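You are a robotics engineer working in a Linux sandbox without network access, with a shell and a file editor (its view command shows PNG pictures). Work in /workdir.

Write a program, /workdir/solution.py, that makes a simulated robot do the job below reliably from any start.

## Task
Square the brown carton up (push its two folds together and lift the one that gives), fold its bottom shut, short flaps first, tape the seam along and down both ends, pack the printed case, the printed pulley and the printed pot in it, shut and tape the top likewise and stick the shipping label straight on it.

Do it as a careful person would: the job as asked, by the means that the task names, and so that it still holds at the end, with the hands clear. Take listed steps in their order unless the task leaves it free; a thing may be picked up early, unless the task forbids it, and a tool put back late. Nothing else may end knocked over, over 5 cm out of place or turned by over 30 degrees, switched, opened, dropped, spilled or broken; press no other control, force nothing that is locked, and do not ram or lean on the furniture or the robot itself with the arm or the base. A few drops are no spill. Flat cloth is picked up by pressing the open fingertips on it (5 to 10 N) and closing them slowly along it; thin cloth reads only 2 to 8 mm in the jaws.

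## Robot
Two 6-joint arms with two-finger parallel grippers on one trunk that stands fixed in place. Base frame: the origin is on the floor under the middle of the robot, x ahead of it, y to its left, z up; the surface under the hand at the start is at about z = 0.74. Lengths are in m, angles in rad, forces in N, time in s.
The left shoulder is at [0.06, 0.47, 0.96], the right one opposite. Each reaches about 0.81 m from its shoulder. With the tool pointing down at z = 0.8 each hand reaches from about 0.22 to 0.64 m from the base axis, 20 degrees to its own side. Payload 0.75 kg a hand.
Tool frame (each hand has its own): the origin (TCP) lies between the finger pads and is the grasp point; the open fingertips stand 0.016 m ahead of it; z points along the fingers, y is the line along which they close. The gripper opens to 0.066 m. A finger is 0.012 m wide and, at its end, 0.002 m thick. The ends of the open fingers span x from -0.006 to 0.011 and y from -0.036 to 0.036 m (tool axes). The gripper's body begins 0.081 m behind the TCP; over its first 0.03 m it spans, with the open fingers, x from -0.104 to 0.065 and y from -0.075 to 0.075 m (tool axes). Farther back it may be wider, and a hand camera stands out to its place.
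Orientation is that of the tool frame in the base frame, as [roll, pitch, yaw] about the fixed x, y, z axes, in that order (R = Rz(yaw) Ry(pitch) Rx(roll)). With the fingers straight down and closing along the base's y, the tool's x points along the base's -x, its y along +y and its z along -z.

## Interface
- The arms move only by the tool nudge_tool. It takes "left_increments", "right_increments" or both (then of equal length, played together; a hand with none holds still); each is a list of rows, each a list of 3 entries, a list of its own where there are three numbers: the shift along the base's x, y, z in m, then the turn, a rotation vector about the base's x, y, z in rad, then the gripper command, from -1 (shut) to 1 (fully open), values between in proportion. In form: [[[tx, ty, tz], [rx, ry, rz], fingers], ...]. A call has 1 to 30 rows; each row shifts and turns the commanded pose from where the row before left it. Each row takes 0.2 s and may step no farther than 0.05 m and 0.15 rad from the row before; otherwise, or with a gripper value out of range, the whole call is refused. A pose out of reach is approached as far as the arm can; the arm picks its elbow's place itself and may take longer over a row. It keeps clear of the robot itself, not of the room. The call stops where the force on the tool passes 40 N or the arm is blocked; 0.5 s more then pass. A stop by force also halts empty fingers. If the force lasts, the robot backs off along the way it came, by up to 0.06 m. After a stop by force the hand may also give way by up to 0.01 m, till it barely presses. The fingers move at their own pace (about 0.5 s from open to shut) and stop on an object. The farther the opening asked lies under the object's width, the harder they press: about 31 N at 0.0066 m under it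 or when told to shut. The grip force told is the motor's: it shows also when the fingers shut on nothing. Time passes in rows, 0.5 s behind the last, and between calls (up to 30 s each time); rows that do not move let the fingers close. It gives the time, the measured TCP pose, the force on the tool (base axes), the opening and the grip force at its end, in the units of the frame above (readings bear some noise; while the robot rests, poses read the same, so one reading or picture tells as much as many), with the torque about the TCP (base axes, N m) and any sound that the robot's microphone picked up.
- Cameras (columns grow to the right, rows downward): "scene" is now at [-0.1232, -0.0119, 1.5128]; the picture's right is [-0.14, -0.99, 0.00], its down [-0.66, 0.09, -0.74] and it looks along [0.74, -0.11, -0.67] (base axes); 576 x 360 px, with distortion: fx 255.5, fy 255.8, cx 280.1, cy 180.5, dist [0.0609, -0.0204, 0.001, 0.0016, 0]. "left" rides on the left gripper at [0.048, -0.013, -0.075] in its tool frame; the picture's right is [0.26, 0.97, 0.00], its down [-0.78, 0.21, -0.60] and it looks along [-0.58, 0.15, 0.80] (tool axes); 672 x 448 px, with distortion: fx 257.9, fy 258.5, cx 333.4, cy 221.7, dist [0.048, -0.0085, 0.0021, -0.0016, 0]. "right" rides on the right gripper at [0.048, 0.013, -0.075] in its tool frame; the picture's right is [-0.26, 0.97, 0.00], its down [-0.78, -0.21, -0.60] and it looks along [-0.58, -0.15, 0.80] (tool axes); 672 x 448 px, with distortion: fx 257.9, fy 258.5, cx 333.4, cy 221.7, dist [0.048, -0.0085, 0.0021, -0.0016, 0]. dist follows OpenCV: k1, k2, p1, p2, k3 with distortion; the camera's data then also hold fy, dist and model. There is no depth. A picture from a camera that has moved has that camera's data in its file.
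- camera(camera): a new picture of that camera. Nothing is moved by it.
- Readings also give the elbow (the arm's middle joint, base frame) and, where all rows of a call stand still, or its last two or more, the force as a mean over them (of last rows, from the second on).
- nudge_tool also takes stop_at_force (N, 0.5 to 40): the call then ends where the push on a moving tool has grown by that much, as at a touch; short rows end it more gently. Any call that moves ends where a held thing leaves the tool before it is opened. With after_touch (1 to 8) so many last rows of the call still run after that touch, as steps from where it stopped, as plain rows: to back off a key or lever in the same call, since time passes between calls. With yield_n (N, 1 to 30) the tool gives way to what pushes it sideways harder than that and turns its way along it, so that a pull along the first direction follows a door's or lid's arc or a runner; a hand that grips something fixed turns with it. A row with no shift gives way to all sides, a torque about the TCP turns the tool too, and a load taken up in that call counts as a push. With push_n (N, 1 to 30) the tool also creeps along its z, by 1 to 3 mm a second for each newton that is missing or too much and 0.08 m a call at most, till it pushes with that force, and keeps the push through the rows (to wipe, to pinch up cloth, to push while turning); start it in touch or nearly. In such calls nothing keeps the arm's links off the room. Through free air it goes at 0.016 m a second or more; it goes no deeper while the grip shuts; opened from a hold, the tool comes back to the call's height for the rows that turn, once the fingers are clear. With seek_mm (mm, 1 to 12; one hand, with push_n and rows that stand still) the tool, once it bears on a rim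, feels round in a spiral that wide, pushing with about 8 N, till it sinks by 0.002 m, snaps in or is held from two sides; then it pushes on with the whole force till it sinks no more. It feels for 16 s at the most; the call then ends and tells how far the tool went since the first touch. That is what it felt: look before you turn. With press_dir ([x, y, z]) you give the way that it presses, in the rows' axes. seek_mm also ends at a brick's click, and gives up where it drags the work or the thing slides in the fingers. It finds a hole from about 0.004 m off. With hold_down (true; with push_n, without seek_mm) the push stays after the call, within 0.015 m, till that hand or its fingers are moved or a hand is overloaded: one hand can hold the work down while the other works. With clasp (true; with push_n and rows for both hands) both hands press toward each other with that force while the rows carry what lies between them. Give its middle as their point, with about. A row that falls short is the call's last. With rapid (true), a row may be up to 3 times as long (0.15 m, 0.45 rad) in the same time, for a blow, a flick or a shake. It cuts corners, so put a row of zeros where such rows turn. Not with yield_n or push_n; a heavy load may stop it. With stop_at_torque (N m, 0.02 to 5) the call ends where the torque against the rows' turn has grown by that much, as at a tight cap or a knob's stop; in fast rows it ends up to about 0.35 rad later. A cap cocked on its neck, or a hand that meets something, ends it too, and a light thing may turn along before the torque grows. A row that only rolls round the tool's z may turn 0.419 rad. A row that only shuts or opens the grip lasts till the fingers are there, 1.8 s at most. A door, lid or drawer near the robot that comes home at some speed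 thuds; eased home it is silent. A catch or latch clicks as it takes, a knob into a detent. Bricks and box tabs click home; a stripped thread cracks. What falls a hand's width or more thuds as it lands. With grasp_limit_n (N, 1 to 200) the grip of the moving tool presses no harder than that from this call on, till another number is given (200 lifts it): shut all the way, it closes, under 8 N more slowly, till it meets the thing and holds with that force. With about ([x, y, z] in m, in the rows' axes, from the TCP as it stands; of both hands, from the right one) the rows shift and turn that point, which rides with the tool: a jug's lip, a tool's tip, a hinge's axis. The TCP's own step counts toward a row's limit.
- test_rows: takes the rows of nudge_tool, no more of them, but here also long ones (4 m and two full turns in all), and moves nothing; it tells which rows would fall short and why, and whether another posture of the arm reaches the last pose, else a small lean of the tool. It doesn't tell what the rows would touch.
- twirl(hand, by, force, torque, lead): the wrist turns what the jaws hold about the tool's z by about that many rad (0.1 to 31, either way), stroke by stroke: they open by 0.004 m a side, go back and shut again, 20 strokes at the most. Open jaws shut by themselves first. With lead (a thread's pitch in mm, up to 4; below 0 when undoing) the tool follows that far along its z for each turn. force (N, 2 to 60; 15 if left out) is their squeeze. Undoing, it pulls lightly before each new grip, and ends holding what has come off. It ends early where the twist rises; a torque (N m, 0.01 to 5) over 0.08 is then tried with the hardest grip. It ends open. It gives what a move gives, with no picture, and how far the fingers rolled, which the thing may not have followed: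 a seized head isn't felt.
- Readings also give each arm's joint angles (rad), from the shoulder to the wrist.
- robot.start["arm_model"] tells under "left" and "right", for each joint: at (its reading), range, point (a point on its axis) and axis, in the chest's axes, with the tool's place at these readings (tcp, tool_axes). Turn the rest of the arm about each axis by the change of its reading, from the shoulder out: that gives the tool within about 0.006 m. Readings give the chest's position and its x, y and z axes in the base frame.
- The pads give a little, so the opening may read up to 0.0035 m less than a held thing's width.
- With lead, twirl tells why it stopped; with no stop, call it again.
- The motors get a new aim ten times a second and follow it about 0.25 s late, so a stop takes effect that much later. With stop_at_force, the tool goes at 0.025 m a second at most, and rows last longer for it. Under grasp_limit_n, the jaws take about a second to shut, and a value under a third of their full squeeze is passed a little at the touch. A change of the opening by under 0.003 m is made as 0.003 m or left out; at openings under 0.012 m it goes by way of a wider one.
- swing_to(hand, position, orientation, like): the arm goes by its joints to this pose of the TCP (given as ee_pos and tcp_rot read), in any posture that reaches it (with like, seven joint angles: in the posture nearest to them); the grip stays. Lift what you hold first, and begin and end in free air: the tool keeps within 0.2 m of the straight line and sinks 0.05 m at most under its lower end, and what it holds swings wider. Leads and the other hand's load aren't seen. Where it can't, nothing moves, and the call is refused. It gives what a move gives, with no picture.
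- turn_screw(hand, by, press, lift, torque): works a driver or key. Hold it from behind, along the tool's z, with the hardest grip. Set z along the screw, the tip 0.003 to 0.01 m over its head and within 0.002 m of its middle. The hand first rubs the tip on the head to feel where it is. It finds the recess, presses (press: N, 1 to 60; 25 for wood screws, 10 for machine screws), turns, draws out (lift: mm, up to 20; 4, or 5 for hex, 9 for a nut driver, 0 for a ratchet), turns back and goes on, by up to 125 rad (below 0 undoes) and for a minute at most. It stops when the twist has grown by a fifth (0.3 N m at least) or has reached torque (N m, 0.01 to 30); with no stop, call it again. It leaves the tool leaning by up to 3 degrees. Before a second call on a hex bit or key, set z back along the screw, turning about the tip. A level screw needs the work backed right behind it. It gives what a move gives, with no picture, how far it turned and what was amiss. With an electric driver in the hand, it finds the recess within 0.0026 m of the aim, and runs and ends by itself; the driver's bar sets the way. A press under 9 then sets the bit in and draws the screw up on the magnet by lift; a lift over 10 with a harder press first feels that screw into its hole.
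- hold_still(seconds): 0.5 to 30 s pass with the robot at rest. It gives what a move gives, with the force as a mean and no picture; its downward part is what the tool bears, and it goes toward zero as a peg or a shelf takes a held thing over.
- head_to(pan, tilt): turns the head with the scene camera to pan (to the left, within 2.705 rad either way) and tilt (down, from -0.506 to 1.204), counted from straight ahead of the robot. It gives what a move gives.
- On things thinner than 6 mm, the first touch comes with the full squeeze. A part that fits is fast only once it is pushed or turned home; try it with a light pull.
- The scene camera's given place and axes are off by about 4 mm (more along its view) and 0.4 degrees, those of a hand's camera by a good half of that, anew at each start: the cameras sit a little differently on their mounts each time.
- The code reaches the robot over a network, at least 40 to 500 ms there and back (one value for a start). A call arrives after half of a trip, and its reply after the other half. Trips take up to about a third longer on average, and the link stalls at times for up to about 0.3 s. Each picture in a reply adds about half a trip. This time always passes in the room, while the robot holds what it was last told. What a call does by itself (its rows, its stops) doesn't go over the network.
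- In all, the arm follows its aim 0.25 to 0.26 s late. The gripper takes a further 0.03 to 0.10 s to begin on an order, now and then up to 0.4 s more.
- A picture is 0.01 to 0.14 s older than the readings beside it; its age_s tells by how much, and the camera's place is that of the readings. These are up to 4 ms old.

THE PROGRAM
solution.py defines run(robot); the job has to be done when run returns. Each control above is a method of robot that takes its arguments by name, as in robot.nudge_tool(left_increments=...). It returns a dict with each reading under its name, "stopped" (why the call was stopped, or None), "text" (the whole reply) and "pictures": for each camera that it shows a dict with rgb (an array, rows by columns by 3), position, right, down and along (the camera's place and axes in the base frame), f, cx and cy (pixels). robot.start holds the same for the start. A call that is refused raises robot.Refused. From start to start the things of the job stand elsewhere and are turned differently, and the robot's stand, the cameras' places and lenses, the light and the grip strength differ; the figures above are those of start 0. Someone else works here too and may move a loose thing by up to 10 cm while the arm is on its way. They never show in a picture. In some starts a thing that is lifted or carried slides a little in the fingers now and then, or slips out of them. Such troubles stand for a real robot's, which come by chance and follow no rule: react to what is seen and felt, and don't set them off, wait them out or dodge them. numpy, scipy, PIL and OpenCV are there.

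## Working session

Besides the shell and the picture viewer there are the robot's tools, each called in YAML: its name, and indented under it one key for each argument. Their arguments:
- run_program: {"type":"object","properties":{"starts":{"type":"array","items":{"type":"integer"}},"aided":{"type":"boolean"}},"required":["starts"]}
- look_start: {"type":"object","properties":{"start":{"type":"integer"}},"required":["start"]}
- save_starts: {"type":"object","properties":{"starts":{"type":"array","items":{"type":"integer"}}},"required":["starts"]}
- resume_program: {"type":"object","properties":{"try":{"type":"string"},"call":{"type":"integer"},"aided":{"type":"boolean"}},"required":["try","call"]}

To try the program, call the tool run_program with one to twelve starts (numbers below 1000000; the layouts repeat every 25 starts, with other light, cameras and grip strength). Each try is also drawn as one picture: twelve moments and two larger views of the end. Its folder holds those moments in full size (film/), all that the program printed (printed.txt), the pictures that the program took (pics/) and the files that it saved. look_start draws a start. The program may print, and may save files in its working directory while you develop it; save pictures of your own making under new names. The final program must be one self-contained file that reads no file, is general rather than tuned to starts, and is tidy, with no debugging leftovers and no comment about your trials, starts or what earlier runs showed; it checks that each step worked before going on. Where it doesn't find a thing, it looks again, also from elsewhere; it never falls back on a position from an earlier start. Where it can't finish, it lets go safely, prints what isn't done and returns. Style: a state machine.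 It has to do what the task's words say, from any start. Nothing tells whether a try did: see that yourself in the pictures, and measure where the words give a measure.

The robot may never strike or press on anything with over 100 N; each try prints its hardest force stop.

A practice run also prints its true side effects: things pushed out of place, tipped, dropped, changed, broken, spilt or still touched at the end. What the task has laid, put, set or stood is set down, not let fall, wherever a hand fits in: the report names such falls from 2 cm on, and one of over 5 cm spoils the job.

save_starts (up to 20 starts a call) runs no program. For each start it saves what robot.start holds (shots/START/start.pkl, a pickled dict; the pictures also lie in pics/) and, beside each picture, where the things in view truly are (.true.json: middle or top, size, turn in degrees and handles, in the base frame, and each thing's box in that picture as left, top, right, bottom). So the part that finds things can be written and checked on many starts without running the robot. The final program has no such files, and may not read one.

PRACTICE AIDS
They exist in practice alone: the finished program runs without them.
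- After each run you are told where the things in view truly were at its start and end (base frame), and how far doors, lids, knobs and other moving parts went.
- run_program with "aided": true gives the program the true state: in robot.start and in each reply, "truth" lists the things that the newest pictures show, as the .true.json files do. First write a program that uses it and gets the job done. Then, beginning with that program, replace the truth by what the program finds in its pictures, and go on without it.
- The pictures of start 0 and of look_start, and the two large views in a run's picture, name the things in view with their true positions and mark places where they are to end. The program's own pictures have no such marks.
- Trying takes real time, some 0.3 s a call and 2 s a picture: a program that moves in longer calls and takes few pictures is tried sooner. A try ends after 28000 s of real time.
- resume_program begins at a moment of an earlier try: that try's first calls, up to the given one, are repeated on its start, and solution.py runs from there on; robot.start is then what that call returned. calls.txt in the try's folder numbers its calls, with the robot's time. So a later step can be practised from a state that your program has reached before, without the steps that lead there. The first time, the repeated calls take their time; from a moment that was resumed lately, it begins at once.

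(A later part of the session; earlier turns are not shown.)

```bash
cd /workdir; wc -l src/* dev/hooks.py; cat dev/build.sh; cat src/h_job.py
```

```text
    91 src/a_base.py
   343 src/b_arm.py
   137 src/c_view.py
   168 src/d_carton.py
   177 src/e_things.py
    52 src/f_room.py
   318 src/g_paths.py
   855 src/h_job.py
   159 dev/hooks.py
  2300 total
#!/bin/bash
cd /workdir; cat src/*.py dev/hooks.py "$@" > solution.py; python3 -m py_compile solution.py


# ---------------------------------------------------------------- the job

# Camera place, the point on the table it looks at (y toward the hand's own side), and roll.
SURVEY = (((0.30, 0.38, 1.08), (0.42, 0.36), 0.0), ((0.44, 0.38, 1.05), (0.55, 0.32), -0.3),
          ((0.44, 0.24, 1.08), (0.44, 0.34), 0.8), ((0.48, 0.32, 1.06), (0.50, 0.18), -1.3),
          ((0.47, 0.17, 1.06), (0.62, 0.08), -0.4), ((0.41, 0.12, 1.06), (0.45, -0.12), -1.3),
          ((0.28, 0.14, 1.07), (0.38, 0.10), 0.1), ((0.30, 0.24, 1.10), (0.55, 0.16), -0.1))


class Job:
    def __init__(self, robot):
        self.body = Body(robot)
        self.room = Room()
        self.carton = self.last_look = None
        self.parts = {}
        self.gun = self.gun_home = self.hold = self.label = None
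        self.taped = 0                  # how many of the carton's ends are taped shut
        self.retaped = False            # whether the tape on its upper end had to be laid again
        self.creased = False            # whether the short flaps of its open end are known to stay down
        self.labelled = False           # whether the label has been laid on the lid
        self.bound_for = None           # where the carton was last to go
        self.carries = None             # the name of the part in the left hand
        self.unpacked, self.slot_side = list(SLOTS), 1

    def survey(self):
        body = self.body
        for h in HANDS:
            body.swing(h, body.arms[h].resting())
        body.take(body.robot.head_to(pan=0, tilt=0.85))
        views = []
        for stops in zip(SURVEY, SURVEY[4:] + SURVEY[:4]):
            body.go(**{h: surveying(h, *stop) for h, stop in zip(HANDS, stops)})
            views += [(h, body.picture(h)) for h in HANDS]
        body.rest()
        scene = body.picture("scene")
        for camera in HANDS + ("scene",):
            body.gains[camera] = balance([view for h, view in views + [("scene", scene)] if h == camera])
        counts = calibrate(body.arms, views)
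        rough, strength = find_flat_carton(scene)
        self.carton, fine = locate([view for _, view in views], rough, 0.018, 3)
        R = about_z(self.carton.yaw - rough.yaw)
        body.head = scene.p, scene.R = self.carton.centre + R @ (scene.p - rough.centre), R @ scene.R
        self.last_look = scene
        self.note("survey", counts, strength, fine, self.carton.centre - rough.centre)
        self.room.front, back = table_limits(scene)
        self.room.put("leaflet", vec(back + 0.1, 0, 0), 0, (0.2, 1.2), 1.0)
        self.note_things(scene)
        return "place_flat"

    def note_things(self, scene):
        """Notes where the things stand that the hands and the carton must keep clear of."""
        room = self.room
        self.gun = find_gun(scene) or self.gun
        if self.gun:
            middle, yaw = self.gun
            room.put("gun handle", middle + about_z(yaw) @ HANDLE, yaw, (0.125, 0.03), TABLE + 0.045)
            room.put("gun roll", middle + about_z(yaw) @ HUB, yaw, (0.1, 0.1), TABLE + 0.058)
            room.put("gun roller", middle + about_z(yaw) @ ROLLER, yaw, (0.04, 0.04), TABLE + 0.058)
        middle, yaw, score = find_feeder(scene)
        self.note("feeder", middle, score, None)
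        if score > 0.75:
            self.label = middle, yaw
            room.put("feeder", middle + 0.026 * heading(yaw), yaw, (0.12, 0.12), FEEDER_TOP)
            room.put("label", middle, yaw, LABEL_SIZE, FEEDER_TOP)
        row = [found[0] for found in (find_part(scene, name) for name in PART_SIZES) if found]
        if len(row) == 3 and "board" not in room.boxes:
            room.put("board", np.mean(row, 0), bearing(row[0] - row[2]), (0.3, 0.13), PART_FOOT)
        for name in self.unpacked:
            self.see_part(scene, name)

    def see_part(self, view, name):
        found = find_part(view, name)
        if found and "board" in self.room.boxes and not self.room.covers("board", found[0]):
            found = find_part(view, name, TABLE)
        if found and self.carton.up > 0 and self.room.beside(self.carton).covers("carton", found[0]):
            return None
        if found:
            self.parts[name] = foot, yaw = found
            self.room.put(name, foot, yaw, PART_SIZES[name], foot[2] + PART_SIZES[name][2])
        return found

    def reach(self, moves, shifts=np.zeros((1, 3)), most=1.0):
        """1 where the arms can follow these (hand, path) pairs with ease, below 0 where not at all."""
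        ease = np.full(len(shifts), most)
        for hand, path in moves:
            left = ease > -0.3
            ease[left] = np.minimum(ease[left], self.body.arms[hand].margins(path, shifts[left]).max(0) / 0.2)
        return ease

    def choose_place(self, plan, near, yaws, options=(None,), check=lambda carton: 1):
        """The best place for a piece of work, as near to a given one as is easy: (carton, option, ease)."""
        places = grid(vec(0.44, -0.02, 0), X, Y, (0.24, 0.36), 0.01).reshape(-1, 3)
        found = []
        for yaw, (rank, option) in itertools.product([near.yaw, *rad(yaws)], enumerate(options)):
            carton = near.but(yaw=yaw)
            points, moves = plan(carton, option)
            away = np.vstack([places - near.foot * LEVEL, np.zeros(3)])
            on_table = (points[:, 0].min() + np.ptp(points[:, 0]) / 4 + away[:, 0] - self.room.front) / 0.03
            ease = np.minimum(self.reach(moves, away, 2.0), on_table)
            away, ease = away[ease > -0.25], ease[ease > -0.25]
            points = np.vstack([points] + [gripper_points(path) for _, path in moves])
            ease = np.minimum(ease, self.room.clearance(points, away) / 0.015)
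            way = norm(away, axis=1) + 0.15 * abs(wrap(yaw - near.yaw))
            price = 1.5 * way + 0.55 * (near is self.carton) * (way > 0) + 0.03 * rank - 0.1 * np.clip(ease - 1, 0, 1)
            ease = np.minimum(ease, 1)
            found += [(ease[k], price[k], carton.centre + away[k], yaw, option) for k in np.flatnonzero(ease > -0.4)]
        best, most = None, -np.inf
        for ease, price, place, yaw, option in sorted(found, key=lambda f: f[1] - f[0])[:400]:
            if ease - price > most:
                carton = near.but(place=place, yaw=yaw)
                ease = min(ease, check(carton))
                if ease > -0.4 and ease - price > most:
                    best, most = (carton, option, ease), ease - price
        if not best:
            raise Failed("there is no place for the carton within reach")
        return best

    def drag_way(self, goal):
        """The places that the carton passes on its way to a goal, and the ease of that way."""
        now = self.carton
        if self.is_at(goal):
            return [], 1
        ways, paths = [], towing_paths if now.up and self.taped <= (now.up > 0) else drag_paths
        for aside in (np.zeros(3), -0.03 * X, 0.04 * Y - 0.02 * X, 0.04 * Y, -0.03 * Y):
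            stops = [now.but(place=now.centre + (goal.centre - now.centre) * f + aside * min(1, 4 * f, 4 - 4 * f),
                             yaw=now.yaw + wrap(goal.yaw - now.yaw) * f) for f in np.linspace(0, 1, 9)]
            ease = min(1, self.room.clearance(np.vstack([c.outline() for c in stops[1:]])) / 0.01 + 0.7)
            ways.append((stops, min(ease, *self.reach(paths(stops).items())) if ease > 0 else ease))
            if ways[-1][1] >= 1:
                break
        return strongest(ways)

    def plan_opening(self):
        """A place to open the carton, and how far it may slide there."""
        return self.choose_place(opening, self.carton, np.arange(-125, -80, 6), (0.1, 0.07, 0.13),
                                 lambda flat: self.drag_way(flat)[1])

    def plan_closing(self, near, check):
        return self.choose_place(closing, near, np.arange(-45, -9, 5), check=check)

    def plan_packing(self, near, check=lambda carton: 1):
        return self.choose_place(packing, near, np.arange(-65, 0, 10), (1, -1), lambda carton: min(
            check(carton), *(self.pick_way(name, carton)[1] + 0.5 for name in self.unpacked)))

    def pick_way(self, name, carton):
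        """The best way for the left hand to lean at a part, as (direction, degrees), and its ease."""
        place, yaw = self.parts[name]
        if name != "case":
            yaw = bearing(from_shoulder("left", place))
        room = self.room.beside(carton)
        best = None, -np.inf
        for angle, lean in itertools.product((0, 180) if name == "case" else (0, 30, -30, 60, -60, 90, -90), (25, 15, 35)):
            way, price = (heading(yaw + rad(angle)), lean), abs(lean - 25) / 30
            if 1 - price > best[1]:
                path = picking_path(name, place, *way, self.slot_side)
                ease = min(room.clearance(gripper_points(path), but=(name, "board")) / 0.01,
                           *self.reach([("left", path)]))
                best = strongest([best, (way, ease - price)])
        return best

    def plan_labelling(self):
        """The way to take the label, as (grasp, pitch), and a place for the carton that suits it."""
        def ease(way, room):
            points = gripper_points(densify(peeling_path(self.label, *way)))
            return min(room.clearance(points, but=("label", "feeder", "leaflet")), points[:, 2].min() - TABLE) / 0.015

        def worth(way):
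            free = min(ease(way, self.room), *self.reach([("right", peeling_path(self.label, *way))]))
            stays = min(ease(way, self.room.beside(self.carton)), *self.reach(labelling(self.carton, way[0])[1]))
            return free + 0.4 * max(stays, 0) - 0.01 * way[1] - 0.003 * abs(way[0][0] - 25)

        way = max(itertools.product(itertools.product((15, 25, 35, 45), (1, -1)), (18, 25, 33, 42)), key=worth)
        return way, self.choose_place(
            labelling, self.carton, np.arange(-40, 11, 10), way[:1],
            lambda carton: min(ease(way, self.room.beside(carton)), self.drag_way(carton)[1]))[0]

    def see_carton(self, *guesses, shears=(0,), enough=0.34):
        """Finds the carton, shaped like one of the guesses: near them, else farther off."""
        views, found = [self.body.picture("scene")], []
        for reach, swing in ((0.035, 10), (0.14, 40)):
            found += [locate(views, guess, reach, swing, shears) for guess in guesses or [self.carton]]
            carton, strength = strongest(found)
            self.note("see", carton, strength)
            if strength > enough:
                break
        if strength < 0.34:
            raise Failed("the carton is not to be seen as it should be")
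        self.carton, self.last_look, self.bound_for = carton, views[0], None
        return carton

    def check_carton(self):
        """A last look, past the hands, before they close in."""
        alike = likeness(self.last_look, self.body.picture("scene"), self.carton)
        self.note("check", alike)
        if alike < 0.62:
            raise Failed("the carton has been moved")

    def drag(self, goal):
        """Slides the flat or the sealed carton to a place, under the fingertips of both hands."""
        body, stops = self.body, self.drag_way(goal)[0]
        above, on = drag_paths(stops, 0.028), drag_paths(stops, -0.009)
        body.go(grip=dict(left=-1, right=-1), **{h: [shifted(above[h][0], 0.08 * Z)] + on[h] for h in HANDS})
        body.move(**{h: above[h][0] for h in HANDS})
        body.settle(*HANDS)
        self.check_carton()
        body.move(**{h: on[h][0] for h in HANDS}, step=0.012)
        body.move(**on, step=0.012)
        body.move(**{h: above[h][-1] for h in HANDS})
        body.rest()
        self.see_carton(goal, stops[0])

    def place_flat(self):
        goal, self.slide, ease = self.plan_opening()
        self.note("goal", goal, self.slide, ease)
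        if self.is_at(goal):
            return "open_up"
        self.drag(goal)
        return "open_up" if self.is_at(goal, 0.012) else "place_flat"

    def is_at(self, goal, within=1e-6):
        return norm(goal.centre - self.carton.centre) + 0.1 * abs(wrap(goal.yaw - self.carton.yaw)) < within

    def open_up(self):
        """Pushes the folds together, lifts the right one, and goes well past square, for the card springs back."""
        body, arm, u, slide = self.body, self.body.arms["right"], self.carton.u, self.slide
        carton = self.carton.but(place=self.carton.centre - 0.012 * u)
        rise = dict(left=0.0, right=0.0)

        def poses(hand, *stages):
            return [shifted(fold_poses(carton, slide, *stage)[hand], rise[hand] * Z) for stage in stages]

        def height(hand, stage):
            return (body.where(hand)[0] - poses(hand, stage)[0][0])[2]

        now = carton.shear
        body.go(grip=dict(left=0.2, right=0.2), **dict(opening(carton, slide)[1][:2]))
        body.move(left=poses("left", (now, 0, 0.025)), right=poses("right", (now, 0.04, 0.025)))
        body.settle(*HANDS)
        self.check_carton()
        body.move(left=poses("left", (now, 0, 0.004)), right=poses("right", (now, 0.04)), step=0.006)
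        body.touch(*HANDS[:1 + (now < 8)])
        rise["left"] = height("left", (now,))
        feel(self, "touch")
        rise["right"] = height("right", (now,)) + 0.004 if now < 8 else 0
        change = 0.0
        for attempt in range(8):
            for gap in (0.03, 0.022, 0.014, 0.008)[attempt > 0:]:
                body.move(right=poses("right", (now, gap)), step=0.005)
                feel(self, gap, ["right"])
                arm.trim = arm.trim + 0.5 * (arm.goal - arm.q) * (gap > 0.01)
            body.move(right=poses("right", (now, -0.002)), step=0.008)
            feel(self, "in")
            if now > 15:
                break
            body.press(left=5 * u - 2 * Z, right=-11 * u)
            flat = self.span()
            feel(self, "press")
            body.move(right=poses("right", (10,), (20,)) + [shifted(poses("right", (30,))[0], -slide / 6 * u)],
                      step=0.008, push=dict(right=-9 * u))
            given = flat - self.span()
            feel(self, "given %.4f" % given)
            if 0.006 < given < 0.02:
                break
            # pushed too low, the carton rises flat; too high, the fingers slip over its fold
            body.move(right=poses("right", (7, 0, 0.003)), step=0.012)
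            body.move(right=poses("right", (now, 0.025, 0.012)), step=0.012, push=dict(right=0 * u))
            need = 1 if given < 0.006 else -1
            change = need * (0.001 if need * change < 0 else 0.002)
            rise["right"] += change
        else:
            raise Failed("the carton does not give")
        rise["left"] += 0.001
< truncated lines 288-561 >
...       body.grip(right=1)
        self.hold = None
        body.move(right=path[1::-1])
        return "check_tape"

    def check_tape(self):
        """Looks whether the tape runs all along the seam and down both ends."""
        body, carton = self.body, self.carton
        looks = [looking(carton.lid + about_z(carton.yaw) @ vec(along, across, height), carton.lid + END * carton.u,
                         carton.yaw + roll)
                 for along, across, height, roll in itertools.product((0.22, 0.2), (-0.17, -0.21), (0.13, 0.16), (1.8, 1.3))]
        body.go(right=self.easiest("right", looks))
        far = body.picture("right")
        body.rest("right")
        carton = self.see_carton(*(carton.folded(90, angle) for angle in (90, 70, 45)))
        scene = body.picture("scene")
        self.note_things(scene)
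        down = np.outer(np.arange(0.012, 0.031 if self.retaped else 0.043, 0.006), Z)
        strip = [tape_on(view, points, carton.n) - least for view, points, least in (
            (far, carton.lid - 0.006 * Z + END * carton.u - down, 0.06),
            (scene, carton.lid + np.outer(np.linspace(0.1, -0.1, 23), carton.u), 0.07),
            (scene, carton.lid - END * carton.u - down, 0.14))]
        self.note("tape", strip[0] / 10, strip[1].min(), strip[1].argmin(), strip[2] / 10)
        self.retaped = np.hstack(strip).min() < 0
        if self.retaped:
            return "fold_long"
        self.taped, self.creased = self.taped + 1, False
        return "turn_over" if carton.up < 0 else "place_shut"

    def span(self):
        """Distance between the fingertips of the two hands."""
        (p, R), (q, S) = map(self.body.where, HANDS)
        return norm(p + R @ TIP - q - S @ TIP)

    def turn_over(self):
        body = self.body
        start = self.choose_place(clasp, self.carton, np.arange(-40, 11, 5), check=lambda c: self.drag_way(c)[1] + 0.5)[0]
        self.note("goal", start)
        if not self.is_at(start):
            self.drag(start)
            return "turn_over"
        goal = self.plan_packing(Carton((0.39, 0.03), rad(-30), 1, 180 - start.shear, start.flaps))[0]
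        goal = self.choose_place(clasp, goal, np.arange(-40, 11, 5),
                                 check=lambda c: min(self.reach(turning_paths(start, c).items())))[0]
        self.note("goal", goal)
        paths = turning_paths(start, goal)
        body.go(grip=dict(left=1, right=1), **paths)
        body.move(**{h: paths[h][1] for h in HANDS})
        body.settle(*HANDS)
        self.check_carton()
        body.move(**{h: paths[h][2] for h in HANDS}, step=0.01)
        self.bound_for, spans = goal, []
        for middle, A, lean in turning_frames(start, goal):
            body.move(**clasping(middle, A, lean), step=0.015, angle=0.08,
                      push={h: -9 * side(h) * A[:, 1] for h in HANDS})
            cshow(self, lean)
            spans.append(self.span())
            if spans[-1] < max(0.135, spans[0] - 0.014):
                raise Failed("the carton has slipped from the hands")
        self.carton = goal
        body.move(**{h: paths[h][-2] for h in HANDS}, step=0.006, push={h: 0 * Z for h in HANDS})
        body.move(**{h: paths[h][-1] for h in HANDS})
        body.rest()
        self.see_carton(shears=(-4, 0, 4))
        return "place_open"

    def seek_part(self):
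        return "pick_part" if self.see_part(self.body.picture("scene"), self.unpacked[0]) else "check_part"

    def pick_part(self):
        body, name = self.body, self.unpacked[0]
        way = self.pick_way(name, self.carton)[0]
        body.go(grip=dict(left=OPENING[name]), left=picking_path(name, self.parts[name][0], *way, self.slot_side))
        for attempt in range(6):
            was = self.parts[name][0]
            path = picking_path(name, was, *way, self.slot_side)
            body.move(left=path[1 + (attempt > 0)])
            body.settle("left")
            found = self.see_part(body.picture("left"), name)
            self.note(name, found and found[0] - was, found and deg(found[1]), way, body.robot.T["printed " + name]["centre"], body.robot.T["printed " + name]["yaw"], None)
            if not found or norm(found[0] - was) > (0.015 if attempt else 0.04):
                raise Failed("the %s is not under the hand" % name)
            if attempt and norm(found[0] - was) < 0.005:
                break
            if name == "case":
                way = heading(bearing(way[0]) + wrap(found[1] - bearing(way[0]), np.pi)), way[1]
        body.move(left=path[3], step=0.01)
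        body.grip(left=-1)
        self.note("width", body.width("left"), None)
        if not GRASPED[name][0] < body.width("left") < GRASPED[name][1]:
            raise Failed("the %s is not in the fingers" % name)
        self.carries = name
        body.move(left=shifted(path[3], 0.03 * Z), step=0.015)
        body.move(left=path[1::-1])
        return "put_part"

    def put_part(self):
        body, name = self.body, self.carries
        path = packing_path(self.see_carton(), name, self.slot_side)
        body.go(left=path)
        body.settle("left")
        self.check_carton()
        body.move(left=path[1:], step=0.015)
        self.note(body.width("left"), body.lag("left"))
        body.grip(left=-0.4 if name == "pot" else 1)
        self.carries = None
        body.move(left=path[-2::-1], step=0.02)
        return "check_part"

    def check_part(self):
        """Looks into the carton. If the part is not there, looks for it all round."""
        body, name, carton = self.body, self.unpacked[0], self.carton
        body.go(left=self.easiest("left", [
            looking(carton.foot + 0.27 * Z - 0.03 * heading(carton.yaw + roll), carton.foot, carton.yaw + roll)
            for roll in (0, -0.5, -1.0, -1.5)]))
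        view = body.picture("left")
        inside = grid(carton.foot + 0.02 * Z, carton.u, carton.n, (0.22, 0.15), 0.002)
        area = view.sample(inside, coloured(view, name).astype(np.float32)).sum() * 0.002 ** 2
        self.note(name, area * 1e4, body.robot.T["printed " + name])
        if area > 0.0005:
            self.unpacked.remove(name)
            self.room.boxes.pop(name, None)
            body.rest("left")
            self.see_carton()
            return "seek_part" if self.unpacked else "place_open"
        for stop in SURVEY:
            body.go(left=surveying("left", *stop))
            if self.see_part(body.picture("left"), name):
                return "pick_part"
        raise Failed("the %s is nowhere to be seen" % name)

    def easiest(self, hand, poses):
        return max(poses, key=lambda pose: self.reach([(hand, [pose])])[0])

    def place_shut(self):
        """Slides the sealed carton to where it is out of the way to the label, and both hands reach its lid."""
        self.peeling, goal = self.plan_labelling()
        self.note("goal", goal, self.peeling)
        if self.is_at(goal):
            return "take_label"
        self.drag(goal)
        return "take_label" if self.is_at(goal, 0.012) else "place_shut"

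    def take_label(self):
        """Pinches the end that stands out over the feeder, and draws the label off."""
        body = self.body
        before = find_feeder(body.picture("scene"))
        middle, yaw = self.label
        body.go(right=self.easiest("right", [
            looking(middle - back * heading(way) + height * Z, middle, way)
            for back, height in ((0.1, 0.17), (0.14, 0.15), (0.17, 0.13))
            for way in (yaw, bearing(from_shoulder("right", middle)))]))
        *self.label, score = find_label(body.picture("right"), *self.label)
        self.note("label", self.label[0], deg(self.label[1]), score, before[2], body.robot.T["shipping label"], None)
        if score < 0.45:
            raise Failed("the label is not on its feeder")
        path = peeling_path(self.label, *self.peeling)
        body.go(grip=dict(right=0), right=path)
        body.move(right=path[1])
        body.settle("right")
        after = find_feeder(body.picture("scene"))
        self.note("again", after[0] - before[0], after[2], None)
        if norm(after[0] - before[0]) > 0.008:
            raise Failed("the feeder has been moved")
        body.move(right=path[2], step=0.012)
        body.grip(right=-1)
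        body.move(right=path[3:], step=0.012)
        self.carries = "label"
        return "lay_label"

    def lay_label(self):
        """Sets the label straight over the lid, lays it down, and holds its far end while the fingers draw out."""
        body, grasp = self.body, self.peeling[0]
        middle, yaw = place = label_place(self.see_carton())
        strokes = smoothing_path(self.carton)
        body.go(right=laying_path(place, grasp))
        for _ in range(3):
            body.move(right=laying_path(place, grasp)[1])
            body.settle("right")
            seen, way, score = find_label(body.picture("scene"), middle + 0.099 * Z, yaw, 0.025, 25, 13)
            self.note("hangs", seen - middle, deg(way - yaw), score, body.robot.T["shipping label"], deg(yaw), None)
            if score < 0.2:
                self.carries = None
                raise Failed("the label is not in the fingers")
            if abs(way - yaw) < rad(2.5) and norm((seen - middle)[:2]) < 0.008:
                break
            place = middle + about_z(yaw - way) @ ((place[0] - seen) * LEVEL), place[1] + yaw - way
        path = laying_path(place, grasp)
        body.go(grip=dict(left=0), left=strokes)
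        body.move(right=path[2], step=0.015)
        body.settle("right")
        self.check_carton()
        body.move(right=path[3:6], step=0.008)
        body.move(left=strokes[1])
        body.move(left=strokes[2], step=0.01, push=dict(left=-9 * Z))
        self.carries, self.labelled = None, True
        body.grip(right=-0.7)
        body.move(right=path[6], step=0.008)
        body.move(right=path[7])
        body.rest("right")
        return "smooth_label"

    def smooth_label(self):
        body = self.body
        strokes = smoothing_path(self.carton)
        if not body.arms["left"].push.any():
            body.go(grip=dict(left=0), left=strokes)
            body.move(left=strokes[1:3], step=0.015, push=dict(left=-9 * Z))
        body.move(left=strokes[3:-2], step=0.008)
        body.move(left=strokes[-2], push=dict(left=0 * Z))
        body.move(left=strokes[-1])
        body.rest("left")
        middle, yaw = label_place(self.see_carton())
        seen, way, score = find_label(body.picture("scene"), middle, yaw, 0.03, 20)
        self.note("label", seen - middle, deg(way - yaw), score, body.robot.T["shipping label"])
        if score < 0.3 or abs(way - yaw) > rad(8):
            print("Not done: the label does not lie straight on the lid.")
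        return None

    def back_off(self, hand):
        """Lifts an empty hand off whatever it touches, and takes it to its resting place."""
        body, arm = self.body, self.body.arms[hand]
        p, R = body.goal(hand)
        up, inward = max(0.05, self.carton.top + 0.04 - p[2]) * Z, -from_shoulder(hand, p)
        for path in ([(p + 0.03 * Z, R), (p + up + back * inward, R)] for back in (0, 0.03, 0.08)):
            if arm.follow(densify([(p, R)] + path))[1] > -0.1:
                body.move(**{hand: path[0]}, push={hand: 0 * Z}, step=0.012)
                body.move(**{hand: path[1]})
                break
        arm.push = np.zeros(3)
        body.rest(hand)

    def recover(self):
        """After a step has gone wrong: sees to what the hands still hold, or gets them clear."""
        body = self.body
        if self.hold and body.width("right") > 0.015:
            place = (body.goal("right")[0] + body.goal("right")[1] @ self.hold.roller - self.carton.lid) @ self.carton.track
            body.shift("right", max(0.005, 0.04 - place[2]) * Z, push=dict(right=0 * Z), step=0.012)
            return "put_gun"
        if self.carries == "label":
            self.back_off("right")
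            self.back_off("left")
            return "lay_label"
        if self.carries and body.width("left") > 0.6 * GRASPED[self.carries][0]:
            self.back_off("left")
            return "put_part"
        self.hold = self.carries = None
        body.arms["right"].load = 0.0, TIP
        body.grip(**{h: max(body.arms[h].grip, min(1, body.width(h) / 0.033 - 0.5)) for h in HANDS})
        for h in HANDS:
            self.back_off(h)
        return "take_stock"

    def take_stock(self):
        """Looks at how things stand, and tells the step to go on from."""
        now = self.carton
        self.note_things(self.body.picture("scene"))
        if not now.up:
            guesses = [now.but(shear=shear) for shear in (2, 12, 25, 45, 65, 85)]
        elif self.taped > (now.up > 0):
            guesses = [now]
        elif self.creased:
            guesses = [now.folded(90, angle) for angle in (0, 25, 50, 75, 90)]
        else:
            guesses = [now.folded(angle, 0) for angle in (0, 30, 60, 90)]
        carton = self.see_carton(*guesses, *filter(None, [self.bound_for]), shears=(-6, 0, 6), enough=0.5)
        if not carton.up:
            return "stand_up" if carton.shear > 68 else "place_flat"
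        if self.taped > (carton.up > 0):
            return "smooth_label" if self.labelled else "place_shut" if carton.up > 0 else "turn_over"
        return "fold_long" if self.creased else "place_open"

    def let_go(self, hand):
        """Lowers what a hand holds till it bears on something, and opens the fingers."""
        body = self.body
        if (self.hold and hand == "right") or (self.carries in SLOTS and hand == "left"):
                body.touch(hand, step=0.005, most=0.4)
        body.grip(**{hand: 1})

    def give_up(self):
        """Sets down what the hands hold, gets them clear, and tells what is left to do."""
        steps = [self.put_gun] * bool(self.hold) + [
            functools.partial(step, hand) for step in (self.let_go, self.back_off) for hand in HANDS]
        for step in steps:
                step()
        left = (["square the carton up"] * (not (self.carton and self.carton.up))
                + ["shut and tape the bottom"] * (self.taped < 1) + ["pack the " + name for name in self.unpacked]
                + ["shut and tape the top"] * (self.taped < 2) + ["stick the label on"])
        print("Not done: " + ", ".join(left) + ".")

    def note(self, *what):
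        pass


def run(robot):
    """Each state is a method of the job, and gives the name of the next one."""
    job, state, visits = Job(robot), "survey", collections.Counter()
    while state:
        visits[state] += 1
        if visits[state] > 12:
            return job.give_up()
        try:
            state = getattr(job, state)()
        except Exception as trouble:
            print("%s: %s" % (state, trouble))
            state = "recover" if job.carton else "survey"
```

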